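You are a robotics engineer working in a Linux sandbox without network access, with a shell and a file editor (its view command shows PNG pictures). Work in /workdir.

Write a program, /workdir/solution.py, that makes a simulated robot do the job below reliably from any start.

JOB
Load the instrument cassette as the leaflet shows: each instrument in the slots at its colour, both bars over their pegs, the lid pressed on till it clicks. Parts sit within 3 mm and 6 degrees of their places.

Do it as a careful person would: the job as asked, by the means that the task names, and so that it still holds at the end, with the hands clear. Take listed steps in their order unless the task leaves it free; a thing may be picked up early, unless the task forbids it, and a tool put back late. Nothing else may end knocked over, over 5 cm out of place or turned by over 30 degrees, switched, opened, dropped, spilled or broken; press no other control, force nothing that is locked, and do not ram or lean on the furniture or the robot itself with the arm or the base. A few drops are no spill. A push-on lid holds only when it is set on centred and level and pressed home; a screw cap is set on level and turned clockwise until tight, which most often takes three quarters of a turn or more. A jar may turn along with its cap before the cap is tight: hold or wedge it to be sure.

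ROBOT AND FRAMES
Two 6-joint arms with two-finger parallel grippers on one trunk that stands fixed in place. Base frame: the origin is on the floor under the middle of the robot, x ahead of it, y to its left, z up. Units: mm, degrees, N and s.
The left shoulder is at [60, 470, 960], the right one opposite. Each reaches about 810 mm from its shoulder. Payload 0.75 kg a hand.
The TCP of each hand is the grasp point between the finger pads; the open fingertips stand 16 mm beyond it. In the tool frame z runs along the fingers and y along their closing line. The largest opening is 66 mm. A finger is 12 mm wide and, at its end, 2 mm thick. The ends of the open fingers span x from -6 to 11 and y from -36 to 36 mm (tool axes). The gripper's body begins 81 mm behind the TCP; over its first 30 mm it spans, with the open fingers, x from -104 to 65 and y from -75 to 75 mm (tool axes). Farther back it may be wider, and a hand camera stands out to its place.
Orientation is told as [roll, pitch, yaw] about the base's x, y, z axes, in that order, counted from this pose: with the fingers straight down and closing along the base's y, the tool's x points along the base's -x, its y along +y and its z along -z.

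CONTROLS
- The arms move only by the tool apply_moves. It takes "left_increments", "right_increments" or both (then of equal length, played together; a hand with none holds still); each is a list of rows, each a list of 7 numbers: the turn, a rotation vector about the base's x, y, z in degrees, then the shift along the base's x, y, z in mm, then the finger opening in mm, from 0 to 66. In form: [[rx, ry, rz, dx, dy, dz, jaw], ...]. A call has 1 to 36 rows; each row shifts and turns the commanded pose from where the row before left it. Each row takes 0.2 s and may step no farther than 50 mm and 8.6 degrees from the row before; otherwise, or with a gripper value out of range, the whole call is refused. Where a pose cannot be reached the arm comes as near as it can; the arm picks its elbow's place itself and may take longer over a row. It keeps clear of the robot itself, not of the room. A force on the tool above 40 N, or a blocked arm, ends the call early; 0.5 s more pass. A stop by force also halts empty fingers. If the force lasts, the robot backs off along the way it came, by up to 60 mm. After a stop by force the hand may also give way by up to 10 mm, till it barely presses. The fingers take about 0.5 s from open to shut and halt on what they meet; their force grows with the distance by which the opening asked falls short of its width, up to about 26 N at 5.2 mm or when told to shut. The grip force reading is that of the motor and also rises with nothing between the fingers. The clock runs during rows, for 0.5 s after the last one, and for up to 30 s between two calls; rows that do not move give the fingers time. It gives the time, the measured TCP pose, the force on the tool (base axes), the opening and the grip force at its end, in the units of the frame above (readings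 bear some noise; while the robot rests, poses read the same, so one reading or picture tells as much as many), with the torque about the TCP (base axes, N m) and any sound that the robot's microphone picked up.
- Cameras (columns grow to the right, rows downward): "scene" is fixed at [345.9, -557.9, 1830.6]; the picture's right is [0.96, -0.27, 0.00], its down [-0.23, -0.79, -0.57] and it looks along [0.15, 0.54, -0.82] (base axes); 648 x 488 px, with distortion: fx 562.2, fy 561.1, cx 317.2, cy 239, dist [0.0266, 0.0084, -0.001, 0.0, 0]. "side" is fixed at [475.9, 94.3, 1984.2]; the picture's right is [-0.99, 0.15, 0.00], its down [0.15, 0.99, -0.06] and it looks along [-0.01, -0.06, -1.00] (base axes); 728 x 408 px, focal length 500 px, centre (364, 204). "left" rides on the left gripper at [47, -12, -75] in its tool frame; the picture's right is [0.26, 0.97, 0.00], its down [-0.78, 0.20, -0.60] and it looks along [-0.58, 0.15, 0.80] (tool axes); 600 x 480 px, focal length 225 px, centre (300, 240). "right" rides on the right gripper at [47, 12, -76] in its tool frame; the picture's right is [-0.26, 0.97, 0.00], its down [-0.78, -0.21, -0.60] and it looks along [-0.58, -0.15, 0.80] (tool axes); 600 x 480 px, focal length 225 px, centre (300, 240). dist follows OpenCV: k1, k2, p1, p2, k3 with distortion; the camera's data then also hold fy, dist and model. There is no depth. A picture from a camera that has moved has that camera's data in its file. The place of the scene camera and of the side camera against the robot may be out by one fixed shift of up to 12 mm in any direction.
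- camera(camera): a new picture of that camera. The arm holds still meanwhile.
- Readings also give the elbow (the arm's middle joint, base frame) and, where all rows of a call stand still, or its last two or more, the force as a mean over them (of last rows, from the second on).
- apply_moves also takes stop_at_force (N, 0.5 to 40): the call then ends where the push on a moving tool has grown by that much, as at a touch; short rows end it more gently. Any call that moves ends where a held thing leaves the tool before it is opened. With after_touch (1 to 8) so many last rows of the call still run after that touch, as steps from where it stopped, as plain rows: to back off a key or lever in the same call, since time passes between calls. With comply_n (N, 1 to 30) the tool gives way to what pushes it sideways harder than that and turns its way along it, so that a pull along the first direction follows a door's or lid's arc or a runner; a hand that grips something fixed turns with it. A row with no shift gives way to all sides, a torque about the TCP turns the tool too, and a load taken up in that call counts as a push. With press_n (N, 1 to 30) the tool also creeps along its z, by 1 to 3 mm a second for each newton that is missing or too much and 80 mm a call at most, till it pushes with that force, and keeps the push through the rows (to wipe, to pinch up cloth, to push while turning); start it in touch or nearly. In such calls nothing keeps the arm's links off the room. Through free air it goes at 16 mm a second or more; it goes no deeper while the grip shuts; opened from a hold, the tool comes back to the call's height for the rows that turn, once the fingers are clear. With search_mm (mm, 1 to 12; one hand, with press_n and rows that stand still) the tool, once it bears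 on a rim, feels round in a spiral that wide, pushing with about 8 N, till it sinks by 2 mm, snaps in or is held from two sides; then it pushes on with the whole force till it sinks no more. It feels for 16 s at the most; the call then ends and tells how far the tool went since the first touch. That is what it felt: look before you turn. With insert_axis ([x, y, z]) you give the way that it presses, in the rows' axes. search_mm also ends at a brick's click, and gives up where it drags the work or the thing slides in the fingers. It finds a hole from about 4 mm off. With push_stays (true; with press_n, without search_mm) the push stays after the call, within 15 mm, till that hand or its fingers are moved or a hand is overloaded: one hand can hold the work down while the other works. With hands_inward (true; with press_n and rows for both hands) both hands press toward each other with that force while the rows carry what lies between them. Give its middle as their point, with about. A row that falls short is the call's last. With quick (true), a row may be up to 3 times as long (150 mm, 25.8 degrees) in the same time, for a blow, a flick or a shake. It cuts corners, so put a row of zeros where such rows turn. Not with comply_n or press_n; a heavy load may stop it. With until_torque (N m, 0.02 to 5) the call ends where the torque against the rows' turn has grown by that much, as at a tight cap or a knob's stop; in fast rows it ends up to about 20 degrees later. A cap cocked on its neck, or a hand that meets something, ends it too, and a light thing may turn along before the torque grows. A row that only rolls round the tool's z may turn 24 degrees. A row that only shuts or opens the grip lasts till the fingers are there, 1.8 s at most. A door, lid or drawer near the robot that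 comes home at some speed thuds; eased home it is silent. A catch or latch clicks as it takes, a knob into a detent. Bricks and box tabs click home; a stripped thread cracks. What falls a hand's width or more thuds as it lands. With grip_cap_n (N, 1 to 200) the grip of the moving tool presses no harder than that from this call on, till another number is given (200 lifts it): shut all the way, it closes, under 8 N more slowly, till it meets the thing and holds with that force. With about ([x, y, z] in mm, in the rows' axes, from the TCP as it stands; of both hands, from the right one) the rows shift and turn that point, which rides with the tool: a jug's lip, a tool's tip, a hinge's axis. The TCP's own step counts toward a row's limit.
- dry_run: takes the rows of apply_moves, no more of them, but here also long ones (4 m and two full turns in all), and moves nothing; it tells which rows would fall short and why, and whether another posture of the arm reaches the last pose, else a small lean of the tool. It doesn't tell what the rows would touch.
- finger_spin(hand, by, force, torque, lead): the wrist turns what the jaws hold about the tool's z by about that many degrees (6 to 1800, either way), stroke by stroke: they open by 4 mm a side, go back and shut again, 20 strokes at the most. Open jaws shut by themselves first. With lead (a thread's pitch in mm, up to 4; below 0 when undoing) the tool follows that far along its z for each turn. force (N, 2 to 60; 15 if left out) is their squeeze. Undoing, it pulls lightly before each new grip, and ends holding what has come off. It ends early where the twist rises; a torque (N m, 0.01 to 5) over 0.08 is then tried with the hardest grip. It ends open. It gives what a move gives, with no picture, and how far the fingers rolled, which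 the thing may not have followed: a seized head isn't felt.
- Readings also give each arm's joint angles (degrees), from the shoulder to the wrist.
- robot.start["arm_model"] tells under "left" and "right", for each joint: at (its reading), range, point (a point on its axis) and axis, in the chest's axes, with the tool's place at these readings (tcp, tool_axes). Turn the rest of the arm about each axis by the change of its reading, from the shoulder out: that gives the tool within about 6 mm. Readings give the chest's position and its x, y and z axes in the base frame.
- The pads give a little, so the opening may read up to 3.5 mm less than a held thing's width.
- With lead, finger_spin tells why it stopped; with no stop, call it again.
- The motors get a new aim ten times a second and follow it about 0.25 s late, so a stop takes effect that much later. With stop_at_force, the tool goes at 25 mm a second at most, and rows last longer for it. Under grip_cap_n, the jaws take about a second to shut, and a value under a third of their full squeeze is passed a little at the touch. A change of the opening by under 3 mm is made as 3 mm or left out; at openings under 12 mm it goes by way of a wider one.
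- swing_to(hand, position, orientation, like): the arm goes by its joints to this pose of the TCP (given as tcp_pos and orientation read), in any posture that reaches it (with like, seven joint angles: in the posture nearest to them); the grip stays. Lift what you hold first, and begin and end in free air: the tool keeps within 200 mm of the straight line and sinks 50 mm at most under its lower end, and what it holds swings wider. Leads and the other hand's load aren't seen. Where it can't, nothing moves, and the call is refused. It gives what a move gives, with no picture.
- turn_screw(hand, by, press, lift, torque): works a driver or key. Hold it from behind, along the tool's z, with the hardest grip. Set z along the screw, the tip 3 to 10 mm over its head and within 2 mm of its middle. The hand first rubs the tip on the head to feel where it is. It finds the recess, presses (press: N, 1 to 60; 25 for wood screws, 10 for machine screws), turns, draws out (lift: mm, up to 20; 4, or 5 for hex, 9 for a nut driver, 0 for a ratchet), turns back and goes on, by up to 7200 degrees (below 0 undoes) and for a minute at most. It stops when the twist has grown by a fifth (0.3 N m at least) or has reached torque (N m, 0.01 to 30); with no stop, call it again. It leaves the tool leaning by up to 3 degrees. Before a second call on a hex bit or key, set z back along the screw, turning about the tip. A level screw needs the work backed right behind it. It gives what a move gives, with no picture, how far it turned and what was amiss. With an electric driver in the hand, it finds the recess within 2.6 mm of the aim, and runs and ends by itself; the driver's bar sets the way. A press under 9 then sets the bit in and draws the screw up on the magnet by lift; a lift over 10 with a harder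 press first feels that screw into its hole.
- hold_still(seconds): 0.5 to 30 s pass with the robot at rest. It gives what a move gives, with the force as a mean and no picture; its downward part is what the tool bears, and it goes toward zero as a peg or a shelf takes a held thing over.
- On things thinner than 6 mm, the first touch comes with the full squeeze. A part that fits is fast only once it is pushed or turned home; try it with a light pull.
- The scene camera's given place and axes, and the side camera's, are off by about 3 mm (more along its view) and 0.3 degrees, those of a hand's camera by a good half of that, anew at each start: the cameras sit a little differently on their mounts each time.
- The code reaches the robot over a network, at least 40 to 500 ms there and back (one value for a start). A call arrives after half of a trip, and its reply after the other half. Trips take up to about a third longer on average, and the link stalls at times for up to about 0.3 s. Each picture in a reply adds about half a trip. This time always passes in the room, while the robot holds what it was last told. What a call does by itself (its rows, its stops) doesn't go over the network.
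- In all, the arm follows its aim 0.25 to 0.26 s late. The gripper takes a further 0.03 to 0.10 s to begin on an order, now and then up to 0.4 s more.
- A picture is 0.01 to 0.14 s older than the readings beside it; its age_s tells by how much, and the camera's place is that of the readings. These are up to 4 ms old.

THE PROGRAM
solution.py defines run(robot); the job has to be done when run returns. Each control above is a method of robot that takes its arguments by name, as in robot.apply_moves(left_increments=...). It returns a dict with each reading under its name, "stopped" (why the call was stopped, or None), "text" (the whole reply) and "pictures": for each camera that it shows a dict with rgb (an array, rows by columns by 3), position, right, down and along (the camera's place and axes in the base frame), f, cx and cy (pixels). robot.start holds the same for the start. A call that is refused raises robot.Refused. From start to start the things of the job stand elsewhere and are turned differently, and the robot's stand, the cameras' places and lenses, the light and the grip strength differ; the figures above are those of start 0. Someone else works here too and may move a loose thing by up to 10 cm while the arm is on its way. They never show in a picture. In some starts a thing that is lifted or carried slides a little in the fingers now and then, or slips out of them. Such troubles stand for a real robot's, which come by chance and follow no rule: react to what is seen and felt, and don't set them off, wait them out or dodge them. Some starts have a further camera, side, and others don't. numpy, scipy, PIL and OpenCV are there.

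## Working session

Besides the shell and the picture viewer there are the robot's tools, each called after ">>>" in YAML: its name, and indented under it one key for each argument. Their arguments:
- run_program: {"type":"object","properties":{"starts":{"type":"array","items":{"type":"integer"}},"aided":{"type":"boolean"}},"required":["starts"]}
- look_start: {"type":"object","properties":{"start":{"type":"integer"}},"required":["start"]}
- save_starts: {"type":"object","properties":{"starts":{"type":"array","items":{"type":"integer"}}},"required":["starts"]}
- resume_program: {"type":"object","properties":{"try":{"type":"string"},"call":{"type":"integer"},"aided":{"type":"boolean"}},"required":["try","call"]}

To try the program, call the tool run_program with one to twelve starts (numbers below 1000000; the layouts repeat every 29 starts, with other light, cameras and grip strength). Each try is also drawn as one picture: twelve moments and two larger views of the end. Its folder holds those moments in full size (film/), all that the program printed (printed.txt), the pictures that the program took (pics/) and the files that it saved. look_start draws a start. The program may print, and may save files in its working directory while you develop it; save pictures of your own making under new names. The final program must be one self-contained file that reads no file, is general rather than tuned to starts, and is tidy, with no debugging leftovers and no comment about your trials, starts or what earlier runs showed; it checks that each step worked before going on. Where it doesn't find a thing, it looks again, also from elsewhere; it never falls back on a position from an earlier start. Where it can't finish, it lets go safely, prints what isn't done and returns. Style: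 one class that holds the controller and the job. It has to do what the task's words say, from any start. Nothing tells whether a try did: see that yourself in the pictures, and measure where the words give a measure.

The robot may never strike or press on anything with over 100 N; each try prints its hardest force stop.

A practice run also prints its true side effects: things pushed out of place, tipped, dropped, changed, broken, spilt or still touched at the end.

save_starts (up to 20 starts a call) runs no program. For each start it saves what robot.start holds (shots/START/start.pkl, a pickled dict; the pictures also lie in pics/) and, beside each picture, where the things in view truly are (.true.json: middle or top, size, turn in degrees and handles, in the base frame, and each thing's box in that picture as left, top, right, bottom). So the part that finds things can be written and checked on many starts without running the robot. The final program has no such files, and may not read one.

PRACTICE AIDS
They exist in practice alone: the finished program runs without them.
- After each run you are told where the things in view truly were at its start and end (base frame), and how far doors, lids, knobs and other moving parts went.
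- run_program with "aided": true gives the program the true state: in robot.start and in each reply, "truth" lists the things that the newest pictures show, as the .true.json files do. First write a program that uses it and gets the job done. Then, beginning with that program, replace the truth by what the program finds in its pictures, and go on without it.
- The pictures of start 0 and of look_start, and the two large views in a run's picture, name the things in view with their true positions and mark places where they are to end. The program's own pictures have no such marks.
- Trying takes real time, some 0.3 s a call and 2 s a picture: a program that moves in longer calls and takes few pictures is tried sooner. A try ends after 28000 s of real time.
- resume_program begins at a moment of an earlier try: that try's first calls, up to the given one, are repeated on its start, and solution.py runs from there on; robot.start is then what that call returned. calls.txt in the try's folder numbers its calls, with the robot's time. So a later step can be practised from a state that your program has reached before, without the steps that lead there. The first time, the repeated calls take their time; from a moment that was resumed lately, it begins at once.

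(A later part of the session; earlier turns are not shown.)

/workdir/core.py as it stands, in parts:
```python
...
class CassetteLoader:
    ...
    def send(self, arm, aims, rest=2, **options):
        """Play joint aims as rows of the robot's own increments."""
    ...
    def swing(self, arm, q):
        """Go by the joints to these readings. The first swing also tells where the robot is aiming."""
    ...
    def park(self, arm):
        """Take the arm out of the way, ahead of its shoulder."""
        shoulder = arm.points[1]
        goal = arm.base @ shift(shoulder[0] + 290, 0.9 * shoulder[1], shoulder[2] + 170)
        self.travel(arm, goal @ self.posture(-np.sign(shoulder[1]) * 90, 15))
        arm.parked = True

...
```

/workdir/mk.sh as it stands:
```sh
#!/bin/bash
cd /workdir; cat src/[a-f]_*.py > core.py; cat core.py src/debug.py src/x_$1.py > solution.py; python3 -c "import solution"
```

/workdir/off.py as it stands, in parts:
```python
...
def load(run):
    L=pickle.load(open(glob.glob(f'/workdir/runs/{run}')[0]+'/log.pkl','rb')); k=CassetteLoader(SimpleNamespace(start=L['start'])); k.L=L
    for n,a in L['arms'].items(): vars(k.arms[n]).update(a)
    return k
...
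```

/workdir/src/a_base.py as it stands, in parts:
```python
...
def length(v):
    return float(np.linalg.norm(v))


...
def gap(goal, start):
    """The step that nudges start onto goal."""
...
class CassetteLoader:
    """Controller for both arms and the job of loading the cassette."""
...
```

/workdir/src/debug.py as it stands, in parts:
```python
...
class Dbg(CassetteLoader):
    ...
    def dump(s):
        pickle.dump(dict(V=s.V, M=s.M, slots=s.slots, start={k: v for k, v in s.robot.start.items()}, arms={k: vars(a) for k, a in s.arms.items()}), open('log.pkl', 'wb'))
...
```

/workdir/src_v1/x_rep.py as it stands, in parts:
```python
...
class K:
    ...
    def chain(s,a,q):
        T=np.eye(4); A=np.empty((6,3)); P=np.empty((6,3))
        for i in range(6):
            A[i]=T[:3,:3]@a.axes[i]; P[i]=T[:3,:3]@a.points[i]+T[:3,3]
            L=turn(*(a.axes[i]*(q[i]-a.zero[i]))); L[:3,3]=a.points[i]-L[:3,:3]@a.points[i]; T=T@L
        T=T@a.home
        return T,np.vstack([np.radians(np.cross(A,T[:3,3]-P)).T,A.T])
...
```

```bash
cd /workdir && cat > e9.py <<'EOF'
from off import *
np.set_printoptions(formatter={'float':lambda x:'%5.2f'%x})
rows=[]
for run in ['021_start66','021_start53','021_start42','021_start41']:
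    k=load(run); last=None
    for c,n,q0,s0,a0,b0,t,N,q1,s1,a1 in k.L['M']:
        a=k.arms[n]; g=gap(k.chain(a,a1)[0],k.chain(a,a0)[0])
        if N==1 and abs((t-q0)[:3]).max()<1e-6:
            rows.append((run[-2:],c,length(g[:3]),length(g[3:]),(a1-a0)[3:],(q1-q0)[3:],(q0-a0)[3:],(q1-a1)[3:]))
print(len(rows))
for r in sorted(rows,key=lambda r:np.abs(r[5]).max())[:45]: print(r[0],r[1],'%.2f %.2f'%r[2:4],'daim',r[4],'got',r[5],'lag0',r[6],'lag1',r[7])
EOF
python3 e9.py; cat src/x_rep.py | head -70
```

```text
166
66 276 0.72 0.36 daim [-0.30  0.07  0.52] got [ 0.00  0.00  0.00] lag0 [-0.26  0.14 -0.07] lag1 [ 0.04  0.08 -0.59]
66 273 1.61 0.75 daim [ 0.71 -0.04 -1.13] got [ 0.01  0.05  0.01] lag0 [-0.05  0.02 -0.28] lag1 [-0.75  0.11  0.87]
42 289 1.98 0.62 daim [-0.59 -0.28  0.09] got [-0.08 -0.02 -0.02] lag0 [-0.44  0.77 -0.15] lag1 [ 0.07  1.04 -0.26]
41 107 2.56 0.90 daim [-0.61 -0.58  0.93] got [-0.01 -0.01  0.09] lag0 [-0.15 -0.45  0.26] lag1 [ 0.45  0.12 -0.58]
53 64 2.35 1.14 daim [ 0.65 -0.34  0.63] got [ 0.08  0.09  0.10] lag0 [ 0.26 -0.19  0.32] lag1 [-0.31  0.24 -0.21]
53 91 4.01 0.60 daim [-0.21  0.03 -0.49] got [ 0.02  0.03 -0.10] lag0 [-0.49 -0.29  0.45] lag1 [-0.25 -0.30  0.84]
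66 278 2.07 0.83 daim [ 0.68 -0.40 -1.10] got [-0.01 -0.10  0.00] lag0 [-0.12  0.23 -0.17] lag1 [-0.81  0.53  0.93]
66 275 2.12 0.75 daim [-0.70  0.41  0.98] got [-0.01  0.07 -0.12] lag0 [-0.95  0.48  1.02] lag1 [-0.26  0.14 -0.07]
41 225 5.09 1.23 daim [ 0.46  0.41  0.39] got [ 0.14 -0.11  0.08] lag0 [-0.26  0.60  0.52] lag1 [-0.58  0.08  0.22]
66 131 2.27 1.06 daim [ 0.48 -0.48  0.65] got [ 0.15 -0.07  0.12] lag0 [ 0.15 -0.50  0.38] lag1 [-0.19 -0.10 -0.15]
53 104 1.78 0.64 daim [-0.66 -0.26  0.88] got [-0.03 -0.04  0.20] lag0 [ 0.02  0.33  0.06] lag1 [ 0.64  0.56 -0.62]
53 93 1.50 1.12 daim [ 0.41  0.25  0.82] got [ 0.09  0.10  0.20] lag0 [-0.43 -0.47  0.42] lag1 [-0.75 -0.62 -0.19]
53 207 2.99 0.91 daim [-0.66 -0.61 -0.04] got [ 0.21  0.14 -0.11] lag0 [-0.24  0.30 -0.03] lag1 [ 0.63  1.04 -0.09]
66 356 1.80 0.77 daim [ 0.61 -0.05 -0.90] got [ 0.21  0.19 -0.06] lag0 [-0.02  0.42 -0.15] lag1 [-0.41  0.66  0.69]
66 233 2.15 0.73 daim [-0.52  0.52  0.01] got [-0.27  0.06 -0.21] lag0 [-0.53  0.36  0.51] lag1 [-0.29 -0.11  0.28]
53 181 3.81 0.25 daim [ 0.25  0.40 -0.38] got [ 0.27  0.26 -0.27] lag0 [ 0.23  0.09 -0.17] lag1 [ 0.26 -0.05 -0.07]
66 178 0.69 0.45 daim [-0.57 -0.36  0.51] got [-0.28 -0.08  0.19] lag0 [ 0.29 -0.27 -0.07] lag1 [ 0.58  0.00 -0.39]
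66 96 3.84 1.16 daim [ 0.85  0.48 -1.17] got [ 0.25  0.28 -0.19] lag0 [ 0.21  0.06 -0.52] lag1 [-0.40 -0.14  0.46]
53 285 1.60 0.47 daim [ 0.08  0.45  0.04] got [ 0.28  0.22 -0.11] lag0 [-0.47  0.45  0.25] lag1 [-0.27  0.21  0.10]
53 139 2.85 0.82 daim [-0.12 -0.80 -0.04] got [-0.18 -0.28 -0.03] lag0 [ 0.25 -0.05 -0.18] lag1 [ 0.18  0.46 -0.16]
53 244 1.79 0.52 daim [ 0.22 -0.47 -0.18] got [ 0.09 -0.29 -0.04] lag0 [-0.53  0.20  0.55] lag1 [-0.67  0.38  0.70]
41 109 1.88 0.78 daim [ 0.73  0.02 -1.06] got [ 0.18 -0.18 -0.31] lag0 [ 0.13  0.09 -0.13] lag1 [-0.42 -0.11  0.62]
42 140 2.75 0.86 daim [-0.63 -0.55  0.63] got [-0.31 -0.24  0.01] lag0 [ 0.22  0.75  0.17] lag1 [ 0.55  1.07 -0.46]
41 73 1.11 0.32 daim [-0.03 -0.32  0.02] got [-0.21 -0.31  0.00] lag0 [-0.07  0.27  0.15] lag1 [-0.25  0.28  0.13]
66 357 0.84 0.35 daim [-0.01 -0.24 -0.25] got [ 0.11 -0.18 -0.31] lag0 [-0.41  0.66  0.69] lag1 [-0.29  0.71  0.63]
66 62 1.12 0.34 daim [-0.29 -0.19  0.03] got [-0.19 -0.32 -0.01] lag0 [ 0.32  0.17 -0.30] lag1 [ 0.42  0.04 -0.34]
53 326 2.79 0.80 daim [-0.12  0.79  0.12] got [-0.31  0.32  0.27] lag0 [-0.20  0.26 -0.33] lag1 [-0.38 -0.21 -0.18]
66 143 1.31 0.65 daim [-0.28 -0.64  0.15] got [-0.32 -0.23 -0.01] lag0 [ 0.33 -0.10 -0.32] lag1 [ 0.30  0.31 -0.48]
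41 84 1.54 0.56 daim [ 0.44 -0.28  0.07] got [ 0.17 -0.32  0.18] lag0 [ 0.29  0.21 -0.67] lag1 [ 0.02  0.17 -0.56]
66 274 1.55 0.57 daim [ 0.16 -0.43 -0.48] got [-0.03 -0.06 -0.32] lag0 [-0.75  0.11  0.87] lag1 [-0.95  0.48  1.02]
66 234 2.13 0.84 daim [-0.17 -0.60  0.71] got [-0.06  0.01  0.32] lag0 [-0.29 -0.11  0.28] lag1 [-0.18  0.51 -0.10]
41 182 1.65 0.76 daim [-0.70 -0.69  0.47] got [-0.33 -0.22 -0.03] lag0 [ 0.09 -0.08  0.08] lag1 [ 0.46  0.38 -0.42]
66 235 1.27 0.91 daim [-0.16 -0.35 -0.71] got [-0.23 -0.34 -0.11] lag0 [-0.18  0.51 -0.10] lag1 [-0.25  0.52  0.50]
66 61 1.24 0.38 daim [-0.28 -0.25  0.27] got [-0.23  0.00  0.37] lag0 [ 0.28 -0.09 -0.40] lag1 [ 0.32  0.17 -0.30]
53 170 3.01 0.95 daim [ 0.61  0.67 -0.67] got [ 0.38 -0.08 -0.03] lag0 [ 0.59  0.93 -0.78] lag1 [ 0.36  0.18 -0.14]
66 354 2.08 0.60 daim [ 0.10  0.59  0.02] got [ 0.39  0.28 -0.18] lag0 [-0.40  0.41  0.27] lag1 [-0.11  0.10  0.07]
66 318 2.47 0.80 daim [-0.92 -0.08  0.98] got [-0.39  0.14  0.10] lag0 [ 0.24  0.11  0.15] lag1 [ 0.77  0.33 -0.73]
42 288 1.67 1.02 daim [ 0.43 -0.32  0.66] got [ 0.39 -0.02 -0.02] lag0 [-0.40  0.47  0.54] lag1 [-0.44  0.77 -0.15]
41 71 2.65 0.78 daim [ 0.59  0.67 -0.67] got [-0.01  0.40 -0.01] lag0 [-0.22  0.16  0.11] lag1 [-0.82 -0.11  0.78]
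66 253 1.32 0.90 daim [ 0.26  0.34 -1.01] got [ 0.19 -0.00 -0.40] lag0 [-0.49  0.44 -0.07] lag1 [-0.56  0.09  0.54]
41 157 0.98 0.38 daim [-0.32 -0.01  0.41] got [-0.30 -0.44  0.40] lag0 [ 0.41  0.49 -0.75] lag1 [ 0.43  0.06 -0.77]
41 245 2.31 1.13 daim [-0.13 -0.65  0.99] got [ 0.02 -0.44  0.05] lag0 [-0.03  0.26  0.33] lag1 [ 0.12  0.47 -0.61]
42 144 3.20 0.36 daim [ 0.39  0.17 -0.46] got [ 0.45  0.34 -0.19] lag0 [ 0.24  0.46 -0.15] lag1 [ 0.30  0.63  0.12]
41 122 1.43 0.82 daim [ 0.83 -0.68 -0.45] got [-0.02 -0.48  0.00] lag0 [ 0.69  0.01 -0.66] lag1 [-0.16  0.21 -0.21]
42 154 1.78 0.53 daim [ 0.68  0.19 -0.68] got [ 0.48 -0.08 -0.34] lag0 [-0.11  0.56  0.00] lag1 [-0.32  0.29  0.34]
import pickle
class K:
    def __init__(s,robot):
        s.robot=robot; s.reply=robot.start; s.D=[]
        s.left,s.right=s.new_arm('left'),s.new_arm('right')
    def read_pose(s,name):
        T=shift(*s.reply[name+'_tcp_pos']); T[:3,:3]=Rotation.from_euler('xyz',s.reply[name+'_orientation'],degrees=True).as_matrix()@FINGERS_DOWN; return T
    def new_arm(s,name):
        st=s.robot.start; m=st['arm_model'][name]; ch=frame(st['chest axes'],st['chest position'])
        a=SimpleNamespace(name=name,zero=np.array(m['at'])[JOINTS],points=carry(ch,m['point'])[JOINTS],axes=unit(np.array(m['axis'])[JOINTS])@ch[:3,:3].T,home=ch@frame(m['tool_axes'],m['tcp']),limits=np.array(m['range'])[JOINTS])
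        s.read(a); return a
    def chain(s,a,q):
        T=np.eye(4); A=np.empty((6,3)); P=np.empty((6,3))
        for i in range(6):
            A[i]=T[:3,:3]@a.axes[i]; P[i]=T[:3,:3]@a.points[i]+T[:3,3]
            L=turn(*(a.axes[i]*(q[i]-a.zero[i]))); L[:3,3]=a.points[i]-L[:3,:3]@a.points[i]; T=T@L
        T=T@a.home
        return T,np.vstack([np.radians(np.cross(A,T[:3,3]-P)).T,A.T])
    def read(s,a):
        q=np.array(s.reply[a.name+'_joint angles'])[JOINTS]; T,Jc=s.chain(a,q); w=1/np.array([.15]*3+[.05]*3)
        a.q=q+np.linalg.lstsq(np.vstack([Jc*w[:,None],np.eye(6)/.05]),np.r_[gap(s.read_pose(a.name),T)*w,np.zeros(6)],rcond=None)[0]
    def ik(s,a,G,q):
        for _ in range(60):
            T,Jc=s.chain(a,q); e=gap(G,T)
            if np.abs(e).max()<.01: return q if q[2]>22 and np.all(q>a.limits[:,0]+4) and np.all(q<a.limits[:,1]-4) else None
            d=np.linalg.solve(Jc.T@Jc+1e-3*np.eye(6),Jc.T@e); q=q+d*min(1,15/np.abs(d).max())
    def swing(s,a,q):
        T=s.chain(a,q)[0]
        s.reply=s.robot.swing_to(hand=a.name,position=T[:3,3].tolist(),orientation=Rotation.from_matrix(T[:3,:3]@FINGERS_DOWN).as_euler('xyz',degrees=True).tolist(),like=np.insert(q,2,0).tolist())
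        a.cmd=q.copy(); s.read(a)
    def to(s,a,qc,tag,still=1):
        q0=a.q.copy(); c0=a.cmd.copy(); T0=s.chain(a,c0)[0]; d=gap(s.chain(a,qc)[0],T0)
        n=int(np.ceil(max(length(d[:3])/16,length(d[3:])/3.5,.1))); rows=[]
        for i in range(n):
            u=np.sin((i+1)/n*np.pi/2); T=s.chain(a,c0+(qc-c0)*u)[0]; g=gap(T,T0); T0=T; rows.append([*g[3:],*g[:3],30])
        s.reply=s.robot.apply_moves(**{a.name+'_increments':[list(map(float,r)) for r in rows]+[[0]*6+[30]]*still}); a.cmd=qc.copy(); s.read(a)
        s.D.append(dict(h=a.name,tag=tag,q0=q0,c0=c0,q=a.q.copy(),c=qc.copy(),n=n,F=s.reply[a.name+'_wrist_force'],st=s.reply['stopped'],T=s.read_pose(a.name),Tc=T0))
        if s.reply['stopped']: print(s.reply['stopped'])

def play(k,a,cs,tag,still=1):
    T0=k.chain(a,a.cmd)[0]; rows=[]
    for c in cs:
        T=k.chain(a,c)[0]; g=gap(T,T0); T0=T; rows.append([*g[3:],*g[:3],30])
    k.reply=k.robot.apply_moves(**{a.name+'_increments':[list(map(float,r)) for r in rows]+[[0]*6+[30]]*still}); a.cmd=cs[-1].copy(); k.read(a)
    k.D.append(dict(tag=tag,q=a.q.copy(),c=a.cmd.copy(),F=k.reply[a.name+'_wrist_force'],T=k.read_pose(a.name),Tc=T0))
def run(robot):
    k=K(robot); rg=np.random.default_rng(1); down=turn(0,180,0); a=k.left
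    RB=lambda th,ph:turn(0,-ph)@turn(-th)@turn(0,0,90)@down
    k.swing(k.right,k.ik(k.right,shift(300,-470,1120)@down,k.right.q))
    k.swing(a,k.ik(a,shift(470,50,1050)@RB(35,10),np.array([40,30,60,20,70,125.])))
    G=shift(470,50,1000)@RB(35,10); q=k.ik(a,G,a.cmd); k.to(a,q,'far')
    dq=q-k.ik(a,shift(0,0,10)@G,q); print(dq); s=np.sign(dq); s[0]=1; half=np.array([.25,.85,.55,.25,.15,.35])
    for tag,back,n,hold in[('A',.3,3,1),('B',1,3,1),('C',1,8,1),('D',1,1,2),('E',.6,5,3)]:
        for i in range(10):
            qq=q+rg.normal(0,.1,6)
            play(k,a,[qq-s*(2*half+back)]*2+[qq-s*back*(1-j/n) for j in range(n+1)],tag,hold)
            if tag=='B':
                play(k,a,[qq+dq*.2,qq+dq*.4],'down')
    for i in range(10): play(k,a,[a.cmd],'wait',0)
    for i in range(10): play(k,a,[a.cmd+[.02,0,0,0,0,0]],'tiny',0)
    pickle.dump((robot.start['arm_model'],k.D),open('D.pkl','wb'))
```

```bash
cd /workdir && cat > src/x_stair.py <<'EOF'
def body(k):
    k.park(k.right); a=k.left; rg=np.random.default_rng(0); D=[]
    q=np.array([32,5,94,42,41,108.]); k.swing(a,q); a.jaw=30.
    def go(tag,aims,rest=1):
        CassetteLoader.send(k,a,aims,rest); D.append((tag,a.aim.copy(),a.q.copy(),np.array(k.reply['left_wrist_force']+k.reply['left_moment']),np.array(k.reply['left_joint angles'])))
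    base=a.aim.copy()
    for tag,d in [('j4',[0,0,0,.12,0,0]),('j6',[0,0,0,0,0,.12]),('j5',[0,0,0,0,.1,0]),('j46',[0,0,0,.1,0,-.14])]:
        for s in (1,-1):
            for i in range(22): go(tag,[a.aim+s*np.array(d)])
    m=np.array([0,0,0,1,1,1.])
    for i in range(14): go('plain',[base+m*rg.normal(0,.4,6)],2)
    for i in range(14):
        t=base+m*rg.normal(0,.4,6); go('shoulder',[t,t+[0,-1.6,0,0,0,0],t+[0,-1.6,0,0,0,0],t],2)
    for i in range(14):
        t=base+m*rg.normal(0,.4,6); go('dither',[t+m*(0,0,0,1,.6,-1.4)*x for x in(1,-.8,.6,-.45,.3,-.15,0)],2)
    for i in range(14):
        t=base+m*rg.normal(0,.4,6); go('roll',[t+[0,0,0,0,0,3],t],2)
    pickle.dump(D,open('D.pkl','wb'))
EOF
./mk.sh stair
```

```text
(no output)
```

>>> run_program:
  starts: [66]
  aided: true

```text
start 66: the program ran to its end; ended at 268 s after 234 calls; force stops 0; side effects: none; picture: runs/022_start66/film.png
truly, at the start (base frame, mm): blue mirror middle [464.0, 300.0, 925.0], turned -75.0 degrees; red explorer middle [426.0, 387.0, 925.0], turned -75.0 degrees; green scaler middle [466.0, 237.0, 925.0], turned -75.0 degrees; yellow excavator middle [434.0, 357.0, 925.0], turned -75.0 degrees; purple plugger middle [458.0, 267.0, 925.0], turned -75.0 degrees; orange burnisher middle [442.0, 327.0, 925.0], turned -75.0 degrees; retaining bar middle [589.0, 338.0, 921.0], turned -75.0 degrees; retaining bar middle [640.0, 144.0, 921.0], turned -75.0 degrees; cassette lid middle [574.0, -94.0, 922.0], turned -75.0 degrees; instrument cassette middle [498.0, 114.0, 927.0], turned -75.0 degrees; instrument board middle [540.0, 113.0, 914.0], turned -75.0 degrees
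truly, at the end (base frame, mm): blue mirror middle [464.0, 300.0, 925.0], turned -75.0 degrees; red explorer middle [426.0, 387.0, 925.0], turned -75.0 degrees; green scaler middle [466.0, 237.0, 925.0], turned -75.0 degrees; yellow excavator middle [434.0, 357.0, 925.0], turned -75.0 degrees; purple plugger middle [458.0, 267.0, 925.0], turned -75.0 degrees; orange burnisher middle [442.0, 327.0, 925.0], turned -75.0 degrees; retaining bar middle [589.0, 338.0, 921.0], turned -75.0 degrees; retaining bar middle [640.0, 144.0, 921.0], turned -75.0 degrees; cassette lid middle [574.0, -94.0, 922.0], turned -75.0 degrees; instrument cassette middle [498.0, 114.0, 927.0], turned -75.0 degrees; instrument board middle [540.0, 113.0, 914.0], turned -75.0 degrees; leaflet middle [820.0, 225.0, 1033.0], turned -69.0 degrees
```

```bash
cd /workdir && cat > e10.py <<'EOF'
from off import *
np.set_printoptions(formatter={'float':lambda x:'%5.2f'%x})
D=pickle.load(open(sys.argv[1],'rb'))
im=np.full((900,1600,3),255,np.uint8); cols=[(0,0,0),(128,128,128),(0,160,160),(0,0,255),(0,160,0),(255,0,0)]
S=[d for d in D if d[0][0]=='j']
for j in range(6):
    for w,src in((1,1),(2,2)):
        y=np.array([d[src][j] for d in S])-S[0][1][j]
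        cv2.polylines(im,[np.column_stack([np.arange(len(S))*9+5,500-y*130]).astype(np.int32)],False,cols[j],w)
cv2.imwrite('v/a.png',im)
for tag in dict.fromkeys(d[0] for d in D):
    L=np.array([d[2]-d[1] for d in D if d[0]==tag]); print('%9s'%tag,'mean',L.mean(0),'sd',L.std(0))
EOF
python3 e10.py runs/022_start66/D.pkl
```

```text
       j4 mean [ 0.16  0.52  0.53 -0.19  0.09 -0.03] sd [ 0.02  0.02  0.18  0.26  0.17  0.20]
       j6 mean [ 0.14  0.52  0.65 -0.14  0.15 -0.13] sd [ 0.01  0.01  0.01  0.26  0.11  0.44]
       j5 mean [ 0.11  0.57  0.74  0.06  0.13 -0.32] sd [ 0.02  0.01  0.05  0.22  0.21  0.29]
      j46 mean [ 0.10  0.62  0.59 -0.20  0.20  0.07] sd [ 0.01  0.03  0.12  0.33  0.11  0.50]
    plain mean [ 0.10  0.63  0.54 -0.15  0.21 -0.01] sd [ 0.01  0.01  0.02  0.25  0.23  0.29]
 shoulder mean [ 0.04  0.31  0.68 -0.14  0.07 -0.15] sd [ 0.04  0.11  0.02  0.27  0.13  0.22]
   dither mean [ 0.02  0.72  0.65 -0.29  0.20 -0.02] sd [ 0.01  0.05  0.01  0.22  0.15  0.20]
     roll mean [ 0.02  0.74  0.66 -0.22  0.15  0.35] sd [ 0.01  0.01  0.01  0.21  0.19  0.25]
```

View /workdir/v/a.png

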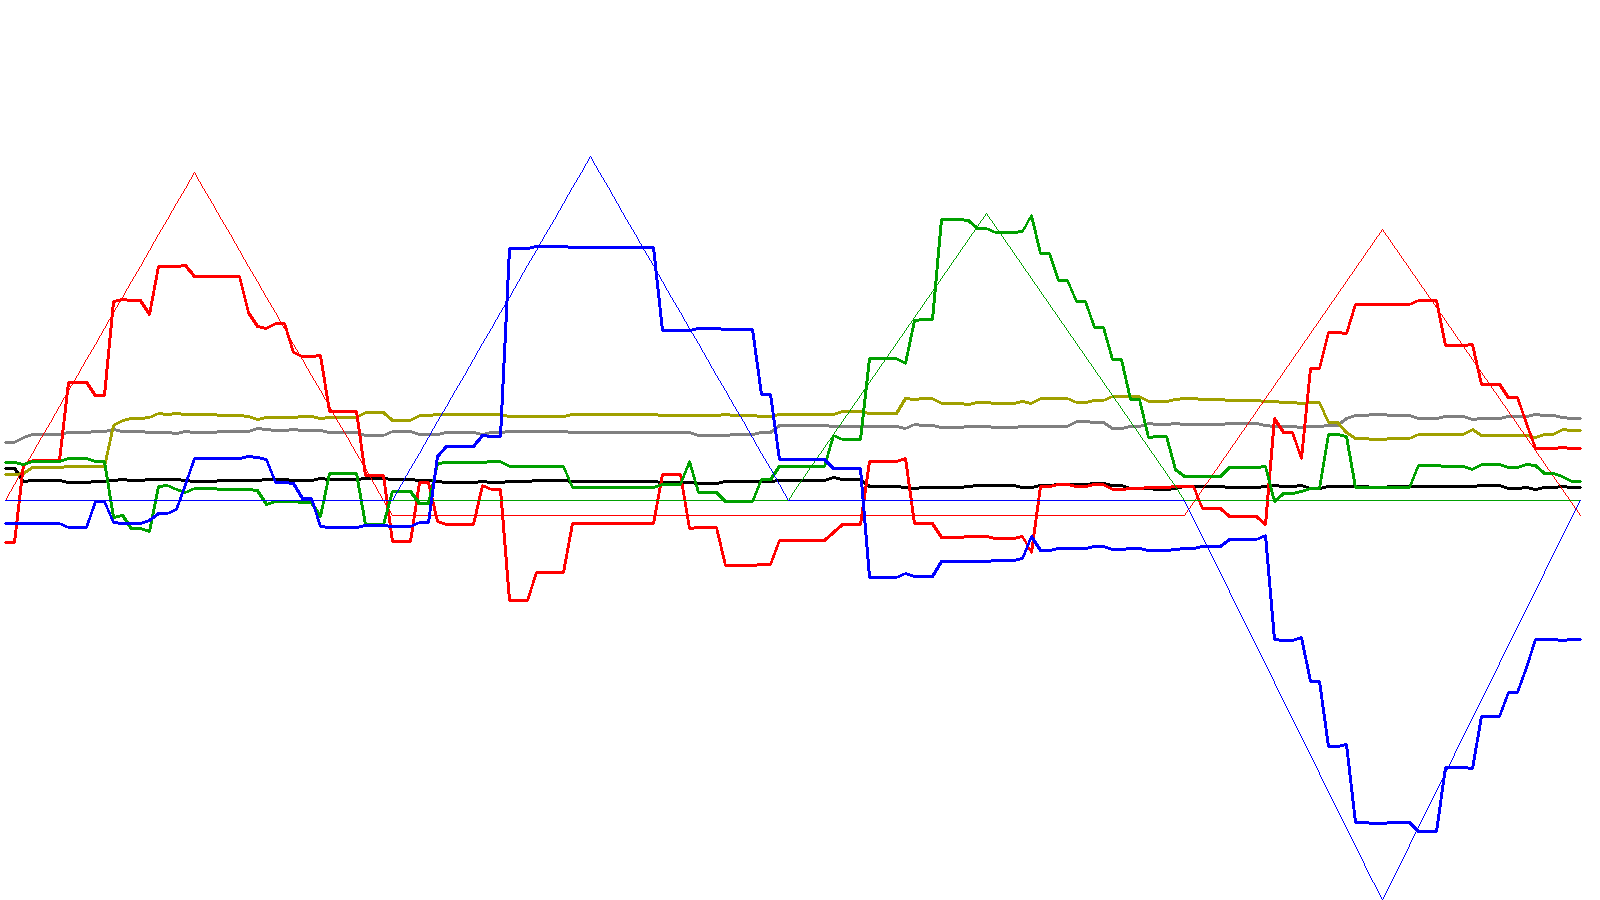

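```bash
cd /workdir && ls && cat mk.sh && wc -l src/* && cat src/a_base.py src/b_motion.py
```

```text
c1.py
c2.py
c3.py
c4.py
c5.py
c6.py
c7.py
core.py
dev.py
e1.py
e10.py
e2.py
e3.py
e4.py
e5.py
e6.py
e7.py
e8.py
e9.py
ed.py
grid.py
harness.py
k1.py
k2.py
k3.py
kin.py
lay.py
m3.pkl
m3.py
mk.sh
mlog.py
mock.py
mont.py
off.py
old
p1.py
p2.py
p3.py
p4.py
p5.py
pics
runs
shots
solution.py
src
src_v1
start0
t1.py
t2.py
t3.py
t4.py
t5.py
u1.py
u2.py
u3.py
u4.py
u5.py
u6.py
u7.py
v
#!/bin/bash
cd /workdir; cat src/[a-f]_*.py > core.py; cat core.py src/debug.py src/x_$1.py > solution.py; python3 -c "import solution"
  176 src/a_base.py
  221 src/b_motion.py
  236 src/c_vision.py
  152 src/d_parts.py
   86 src/debug.py
  184 src/e_plan.py
  270 src/f_job.py
   27 src/x_data.py
   55 src/x_fric.py
    3 src/x_job.py
   19 src/x_low.py
   61 src/x_rep.py
   18 src/x_stair.py
 1508 total
"""Load the instrument cassette: six instruments, two retaining bars, then the lid.

All poses are 4 x 4 matrices in the cassette's frame (origin in the middle of its floor, x away
from the robot, z up; mm and degrees). The perforation of the floor serves as a calibration
target: each hand picture that shows it refines that arm's joint offsets and camera mount.
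"""
from itertools import product
from types import SimpleNamespace

import cv2
import numpy as np
from scipy.optimize import least_squares
from scipy.spatial import cKDTree
from scipy.spatial.transform import Rotation

# The arms: moving joints, how far each sags and sticks (degrees) at a middling reach, and how stiff
# it is (N mm per square degree).
JOINTS = [0, 1, 3, 4, 5, 6]
SAG = np.array([0.0, 1.1, 0.6, 0.0, 0.15, 0.0])
SLACK = np.array([0.2, 0.65, 0.42, 0.18, 0.14, 0.28])
STIFFNESS = np.array([60.0, 60.0, 42.0, 15.0, 14.0, 8.0])
STRAIGHTEST = 35.5
FINGERS_DOWN = np.diag([-1.0, 1.0, -1.0, 1.0])

# The hand in the tool's frame: a finger as two convex pieces (y counted from its pad), and the body.
BLADE = np.array([(-1, 0, 16.5), (8.5, 0, 16.5), (-1, 2.5, 16.5), (8.5, 2.5, 16.5),
                  (-20, 7.5, -55), (20.5, 5, -40), (-20, 25, -55), (21, 23, -38)])
KNUCKLE = np.array([(x, y, z) for y in (6, 26) for x, z in
                    [(20, -39), (25, -43), (27, -50), (25, -57), (20, -72), (-20, -72), (-21, -57)]])
BODY = [((-104, -22, -135), (-60, 22, -96)), ((-20, -75, -105), (20, 75, -81)),
        ((-60, -35, -200), (45, 35, -90)), ((35, -25, -100), (65, 25, -63))]
PAD = np.array([3.7, 0.0, 11.0])

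# The cassette.
HUES = dict(green=135, red=0, blue=220, orange=22, purple=275, yellow=47, teal=183)
INSTRUMENTS = ["green", "red", "blue", "orange", "purple", "yellow"]
HOLE_PITCH = 9.5
FLOOR_HOLES = np.array([(i - 8.5, j - 8.5, 0) for i in range(18) for j in range(18)]) * HOLE_PITCH + (-0.75, 1.25, 0)
LID_HOLES = FLOOR_HOLES[(np.abs(FLOOR_HOLES[:, 0] - 4) > 33) | (np.abs(FLOOR_HOLES[:, 1]) > 48)]
SLOT_PITCH, SLOT_Z, BAR_Z, LID_Z = 25.0, 12.5, 23.5, 36.0
RIM = np.array([93.0, 95.0, 32.5])
COMB_X, COMB_TOP, PEG_Y, PEG_TOP = 34.0, 17.0, 79.0, 27.5
BOARD = -5.5
TAB_DEPTH = 12.0
LOOKOUTS = [(10, 215), (70, 0), (10, -210), (90, 290), (-60, 300), (-60, 40), (170, 150), (150, -150), (-60, -260)]

# The parts, each with its x along its length: half sizes of what is gripped (of the lid, the handle).
HALF = dict(instrument=np.array([55, 5.5, 5.5]), bar=np.array([88, 7, 5.0]), lid=np.array([25, 7.5, 8.0]))
SPAN = dict(instrument=COMB_X, bar=PEG_Y, lid=90.0)
TIP_DEPTHS = dict(instrument=(8.0, 4.5), bar=(6.0, 4.0), lid=(4.0,))
HOVER = dict(instrument=12.0, bar=12.5, lid=16.0)
DROP = dict(instrument=1.0, bar=2.0, lid=1.0)
AIM = dict(instrument=0.8, bar=0.55, lid=0.7)
NUDGES = dict(instrument=(0, 0), bar=(0, 0, 0, 1.5, -1.5, 0, 3, -3), lid=(0, 0, 0, 0))
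GRIP_OFFSETS = dict(instrument=(0, -12, 12, -30, 30), bar=(20, 0, -25, 45, -50, -66, -78), lid=(0,))


def unit(v):
    v = np.asarray(v, float)
    return v / np.linalg.norm(v, axis=-1, keepdims=True)


def length(v):
    return float(np.linalg.norm(v))


def turn(x=0.0, y=0.0, z=0.0):
    """Pose that turns by a rotation vector."""
    T = np.eye(4)
    T[:3, :3] = cv2.Rodrigues(np.radians([float(x), float(y), float(z)]))[0]
    return T


def shift(x=0.0, y=0.0, z=0.0):
    T = np.eye(4)
    T[:3, 3] = x, y, z
    return T


def frame(axes, origin):
    """Pose from three nearly orthogonal axes and an origin."""
    u, _, v = np.linalg.svd(np.array(axes, float).T)
    T = shift(*origin)
    T[:3, :3] = u @ v
    return T


def inverse(T):
    return np.linalg.inv(T)


def carry(T, points):
    return np.asarray(points, float) @ T[:3, :3].T + T[:3, 3]


def nudged(T, step):
    """The pose shifted by step[:3] and turned about its own origin by step[3:], in outer axes."""
    out = turn(*step[3:]) @ T
    out[:3, 3] = T[:3, 3] + step[:3]
    return out


def gap(goal, start):
    """The step that nudges start onto goal."""
    R = goal[:3, :3] @ start[:3, :3].T
    v = np.array([R[2, 1] - R[1, 2], R[0, 2] - R[2, 0], R[1, 0] - R[0, 1]]) / 2
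    sine, cosine = length(v), (np.trace(R) - 1) / 2
    if cosine < -0.99:
        v = Rotation.from_matrix(R).as_rotvec()
    elif sine > 1e-9:
        v *= np.arctan2(sine, cosine) / sine
    return np.concatenate([goal[:3, 3] - start[:3, 3], np.degrees(v)])


def heading(v):
    return float(np.degrees(np.arctan2(v[1], v[0])))


def wrapped(angle, period=360.0):
    return (angle + period / 2) % period - period / 2


def block(low, high):
    """The eight corners of a box."""
    return np.array([(x, y, z) for z in (low[2], high[2]) for y in (low[1], high[1]) for x in (low[0], high[0])], float)


def filled(corners, counts):
    """A lattice of points through a solid with eight corners, with so many points along x, y and z."""
    x, y, z = (np.linspace((1, 0), (0, 1), count) for count in counts)
    return np.einsum("ak,bj,ci,kjid->abcd", z, y, x, np.reshape(corners, (2, 2, 2, 3))).reshape(-1, 3)


def best_of(fits):
    """Of the fits (score first) that aren't None, the one that scores highest."""
    return max(filter(None, fits), key=lambda fit: fit[0], default=None)


def project(view, points):
    p = carry(inverse(view.pose), points)
    return p[..., :2] / np.maximum(p[..., 2:], 1.0) * view.focal + view.centre


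def on_level(view, pixels, z):
    """Where the rays through the pixels meet the level z."""
    d = (np.asarray(pixels, float) - view.centre) / view.focal
    d = np.concatenate([d, np.ones(d.shape[:-1] + (1,))], -1) @ view.pose[:3, :3].T
    return view.pose[:3, 3] + d * (z - view.pose[2, 3]) / np.minimum(d[..., 2:], -1e-3)


def sample(image, pixels):
    """Values of an image at a 2-D array of pixel positions; zero outside."""
    pixels = np.asarray(pixels, np.float32)
    return cv2.remap(image, pixels[..., 0], pixels[..., 1], cv2.INTER_LINEAR)


# The top of the lid's plate, seen from the middle of its handle.
PLATE = shift(z=-HALF["lid"][2]) @ turn(z=90)


class CassetteLoader:
    """Controller for both arms and the job of loading the cassette."""

    def __init__(self, robot):
        self.robot = robot
        self.reply = robot.start
        self.left, self.right = self.new_arm("left"), self.new_arm("right")
        self.arms = {"left": self.left, "right": self.right}
        self.cassette = np.eye(4)
        self.slots = {}
        self.stands = []
        self.clicked = False
        self.parts = [self.new_part(colour + " instrument", "instrument", colour) for colour in INSTRUMENTS]
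        self.parts += [self.new_part("first bar", "bar", "teal"), self.new_part("second bar", "bar", "teal"),
                       self.new_part("lid", "lid", "teal")]
        self.body = np.vstack([filled(block(low, high), np.subtract(high, low) // 11 + 2) for low, high in BODY])

    # ---------------------------------------------------------------- kinematics

    def new_arm(self, name):
        start = self.robot.start
        model, picture = start["arm_model"][name], start["pictures"][name]
        chest = frame(start["chest axes"], start["chest position"])
        camera = frame([picture[k] for k in ("right", "down", "along")], picture["position"])
        arm = SimpleNamespace(
            name=name, zero=np.array(model["at"])[JOINTS], limits=np.array(model["range"])[JOINTS],
            points=carry(chest, model["point"])[JOINTS],
            axes=unit(np.array(model["axis"])[JOINTS]) @ chest[:3, :3].T,
            home=chest @ frame(model["tool_axes"], model["tcp"]),
            given_mount=inverse(self.read_pose(name)) @ camera,
            base=np.eye(4), offsets=np.zeros(6), sightings=[], jaw=66.0, load=None, held=None,
            head=0.0 if name == "left" else 75.0, parked=False,
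            aim=None, side=np.zeros(6), bias=np.zeros(6))
        arm.mount = arm.given_mount
        self.read_joints(arm)
        return arm

    def read_pose(self, name):
        T = shift(*self.reply[name + "_tcp_pos"])
        T[:3, :3] = Rotation.from_euler("xyz", self.reply[name + "_orientation"], degrees=True).as_matrix()
        return T @ FINGERS_DOWN

    def read_joints(self, arm):
        """Joint angles from the coarse joint readings and the finer pose reading together."""
        q = np.array(self.reply[arm.name + "_joint angles"])[JOINTS]
        T, jacobian = self.chain(arm, q)
        weights = np.array([1, 1, 1, 3, 3, 3.0])
        system = np.vstack([jacobian * weights[:, None], 3 * np.eye(6)])
        misfit = np.concatenate([gap(self.read_pose(arm.name), T) * weights, np.zeros(6)])
        arm.q = q + np.linalg.lstsq(system, misfit, rcond=None)[0]
        arm.width = self.reply[arm.name + "_grip_width"]

    def accept(self, reply):
        self.reply = reply
        for arm in self.arms.values():
            self.read_joints(arm)
            if arm.load is self.parts[-1] and any(word in str(reply.get("heard")) for word in ("snap", "click")):
                self.clicked = True

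    @staticmethod
    def chain(arm, q):
        """Tool pose in the robot's frame at these joint angles, and its Jacobian."""
        T, axes, points = np.eye(4), np.empty((6, 3)), np.empty((6, 3))
        for i in range(6):
            axes[i], points[i] = T[:3, :3] @ arm.axes[i], T[:3, :3] @ arm.points[i] + T[:3, 3]
            link = turn(*arm.axes[i] * (q[i] - arm.zero[i]))
            link[:3, 3] = arm.points[i] - link[:3, :3] @ arm.points[i]
            T = T @ link
        T = T @ arm.home
        return T, np.vstack([np.radians(np.cross(axes, T[:3, 3] - points)).T, axes.T])

    def tool(self, arm):
        """Where the tool truly is."""
        return arm.base @ self.chain(arm, arm.q + arm.offsets)[0]

    def solve(self, arm, goal, seed=None, spare=0.0):
        """Joint readings at which the tool truly is at the goal, or None if out of reach."""
        goal = inverse(arm.base) @ goal
        wrist = carry(goal, carry(inverse(arm.home), arm.points[4])) - arm.points[1]
        if length(wrist) > 597 - spare:
            return None
        if seed is None:
            swung = wrapped(heading(wrist) - heading(arm.points[4] - arm.points[1]))
            q = np.array([arm.zero[0] + swung * arm.axes[0, 2], 20, 70, 0, 70, 0])
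            T, jacobian = self.chain(arm, q)
            q[5] = gap(goal, T)[3:] @ jacobian[3:, 5]
        else:
            q = seed + arm.offsets
        for _ in range(40):
            T, jacobian = self.chain(arm, q)
            error = gap(goal, T)
            if np.abs(error).max() < 0.005:
                q = q - arm.offsets
                if seed is None:
                    q[5] = wrapped(q[5])
                margin = 2 + spare
                inside = np.all(q > arm.limits[:, 0] + margin) and np.all(q < arm.limits[:, 1] - margin)
                return q if inside and q[2] > STRAIGHTEST + spare and q[4] > 8 + spare else None
            step = np.linalg.solve(jacobian.T @ jacobian + 1e-4 * np.eye(6), jacobian.T @ error)
            q = q + step * min(1.0, 20 / np.abs(step).max())
        return None

    # ---------------------------------------------------------------- motion

    def lag(self, arm, q):
        """How far the joints rest from their aim, having last moved to arm.side."""
        load = np.ones(6)
        load[1] = length((self.chain(arm, q)[0][:3, 3] - arm.points[1])[:2]) / 550
        return (SAG - arm.side * SLACK) * load + arm.bias

    def send(self, arm, aims, rest=2, **options):
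        """Play joint aims as rows of the robot's own increments."""
        rows, T = [], self.chain(arm, arm.aim)[0]
        for aim in aims:
            previous, T = T, self.chain(arm, aim)[0]
            step = gap(T, previous)
            count = int(max(length(step[:3]) / 48, length(step[3:]) / 8.4)) + 1
            rows += [[*(step[3:] / count).tolist(), *(step[:3] / count).tolist(), arm.jaw]] * count
            arm.aim = aim
        rows += [[0.0] * 6 + [arm.jaw]] * rest
        for i in range(0, len(rows), 36):
            self.accept(self.robot.apply_moves(**{arm.name + "_increments": rows[i:i + 36]}, **options))
            if self.reply["stopped"]:
                arm.side, arm.bias = np.zeros(6), np.zeros(6)
                arm.aim = arm.q - self.lag(arm, arm.q)
                raise RuntimeError("the %s arm was stopped: %s" % (arm.name, self.reply["stopped"]))

    def follow(self, arm, path):
        """Move along joint readings, taking up the slack wherever a joint reverses."""
        aims, previous, extreme = [], arm.q, arm.q
        for q in path:
            travel = q - extreme
            reverses = (travel * arm.side <= 0) & (np.abs(travel) > 0.06)
            arm.side = np.where(reverses, np.sign(travel), arm.side)
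            extreme = np.where(travel * arm.side > 0, q, extreme)
            if not aims:
                aims.append(previous - self.lag(arm, previous))
            aims.append(q - self.lag(arm, q))
        self.send(arm, aims)
        arm.bias = arm.bias + arm.q - arm.aim - self.lag(arm, arm.q)

    def move(self, arm, *goals, stride=24.0):
        """Move the tool along straight lines through the goals, easing in and out."""
        path, start, q = [], self.tool(arm), arm.q
        for goal in goals:
            step, first, last = gap(goal, start), q, self.solve(arm, goal, q)
            if last is None:
                raise RuntimeError("a pose is out of the %s arm's reach" % arm.name)
            count = int(1.5 * max(length(step[:3]) / stride, length(step[3:]) / 5)) + 2
            for part in (1 - np.cos(np.pi * np.arange(1, count + 1) / count)) / 2:
                q = self.solve(arm, nudged(start, step * part), q)
                q = first + (last - first) * part if q is None else q
                path.append(q)
            start = goal
        self.follow(arm, path)

    def settle(self, arm, goal, points, across, height, tries=6):
        """Correct the pose until the points (tool frame) are that near to where the goal puts them.

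        Small errors are taken out by the wrist and the shoulder alone: the other joints stay stuck.
        """
        goal = inverse(arm.base) @ goal
        for attempt in range(tries + 1):
            T, jacobian = self.chain(arm, arm.q + arm.offsets)
            errors, whole = carry(goal, points) - carry(T, points), gap(goal, T)
            aside, rise = np.linalg.norm(errors[:, :2], axis=1).max(), errors[:, 2].mean()
            if aside < across and abs(rise) < height:
                return True
            if attempt == tries:
                return False
            if length(errors[:, :2].mean(0)) > 3.5 or length(whole[3:5]) > 3 or abs(rise) > 20:
                step = np.linalg.lstsq(jacobian, whole, rcond=None)[0]
            else:
                levers = carry(T, points) - T[:3, 3]
                rates = jacobian[:3] + np.radians(np.cross(jacobian[3:].T, levers[:, None])).transpose(0, 2, 1)
                system, wanted, joints = rates[:, :2].reshape(-1, 6), errors[:, :2].ravel(), [3, 4, 5]
                if abs(rise) > 0.8 * height:
                    system, wanted, joints = np.vstack([system, rates[:, 2].mean(0)]), np.append(wanted, rise), [1, 3, 4, 5]
                step = np.zeros(6)
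                step[joints] = np.linalg.lstsq(system[:, joints], wanted, rcond=None)[0]
            count = int(abs(rise) / 3) + 1
            self.follow(arm, [arm.q + step * (i + 1) / count for i in range(count)])

    def above(self, arm, goal, rise):
        """The pose from which the shoulder alone lowers the tool by so much onto the goal."""
        q = self.solve(arm, goal, arm.q)
        if q is None:
            raise RuntimeError("a pose is out of the %s arm's reach" % arm.name)
        q[1] += rise / self.chain(arm, q)[1][2, 1]
        return arm.base @ self.chain(arm, q + arm.offsets)[0]

    def lower(self, arm, goal, points):
        """Lower the points (tool frame) to the goal by the shoulder alone. Returns the height that is left."""
        def left():
            return np.mean(carry(self.tool(arm), points)[:, 2] - carry(goal, points)[:, 2])

        bias = arm.bias
        for _ in range(3):
            height = left()
            if height < 1.0:
                break
            step = np.eye(6)[1] * -height / self.chain(arm, arm.q)[1][2, 1]
            self.follow(arm, np.linspace(arm.q, arm.q + step, int(height / 2.5) + 2)[1:])
            if left() > max(height - 0.7, 2.5):
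                break
        arm.bias = bias
        return left()

    def press(self, arm):
        """Push straight down, harder and harder, then ease off. Tells whether there was a click."""
        rest, give = arm.aim, -self.chain(arm, arm.q)[1][2] / STIFFNESS
        for force in range(6, 60, 3):
            clicked = self.clicked
            self.send(arm, np.linspace(arm.aim, rest + give * force, 3)[1:])
            if clicked or length(self.reply[arm.name + "_wrist_force"]) > 34:
                break
        self.send(arm, np.linspace(arm.aim, rest, 7)[1:])
        return self.clicked

    def swing(self, arm, q):
        """Go by the joints to these readings. The first swing also tells where the robot is aiming."""
        if arm.aim is None:
            arm.side = np.sign(q - arm.q) * (np.abs(q - arm.q) > 2)
            arm.aim = q - self.lag(arm, q)
            T = self.chain(arm, arm.aim)[0] @ FINGERS_DOWN
            try:
                return self.accept(self.robot.swing_to(
                    hand=arm.name, position=T[:3, 3].tolist(), like=np.insert(arm.aim, 2, 0.0).tolist(),
                    orientation=Rotation.from_matrix(T[:3, :3]).as_euler("xyz", degrees=True).tolist()))
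            except self.robot.Refused:
                arm.side = np.zeros(6)
                arm.aim = arm.q - self.lag(arm, arm.q)
        self.follow(arm, np.linspace(arm.q, q, int(length((q - arm.q) * (2, 2, 2, 1, 1, 1)) / 7) + 2)[1:])

    def set_jaw(self, arm, opening, rest=4, **options):
        arm.jaw = float(opening)
        self.send(arm, [], rest=rest, **options)
```

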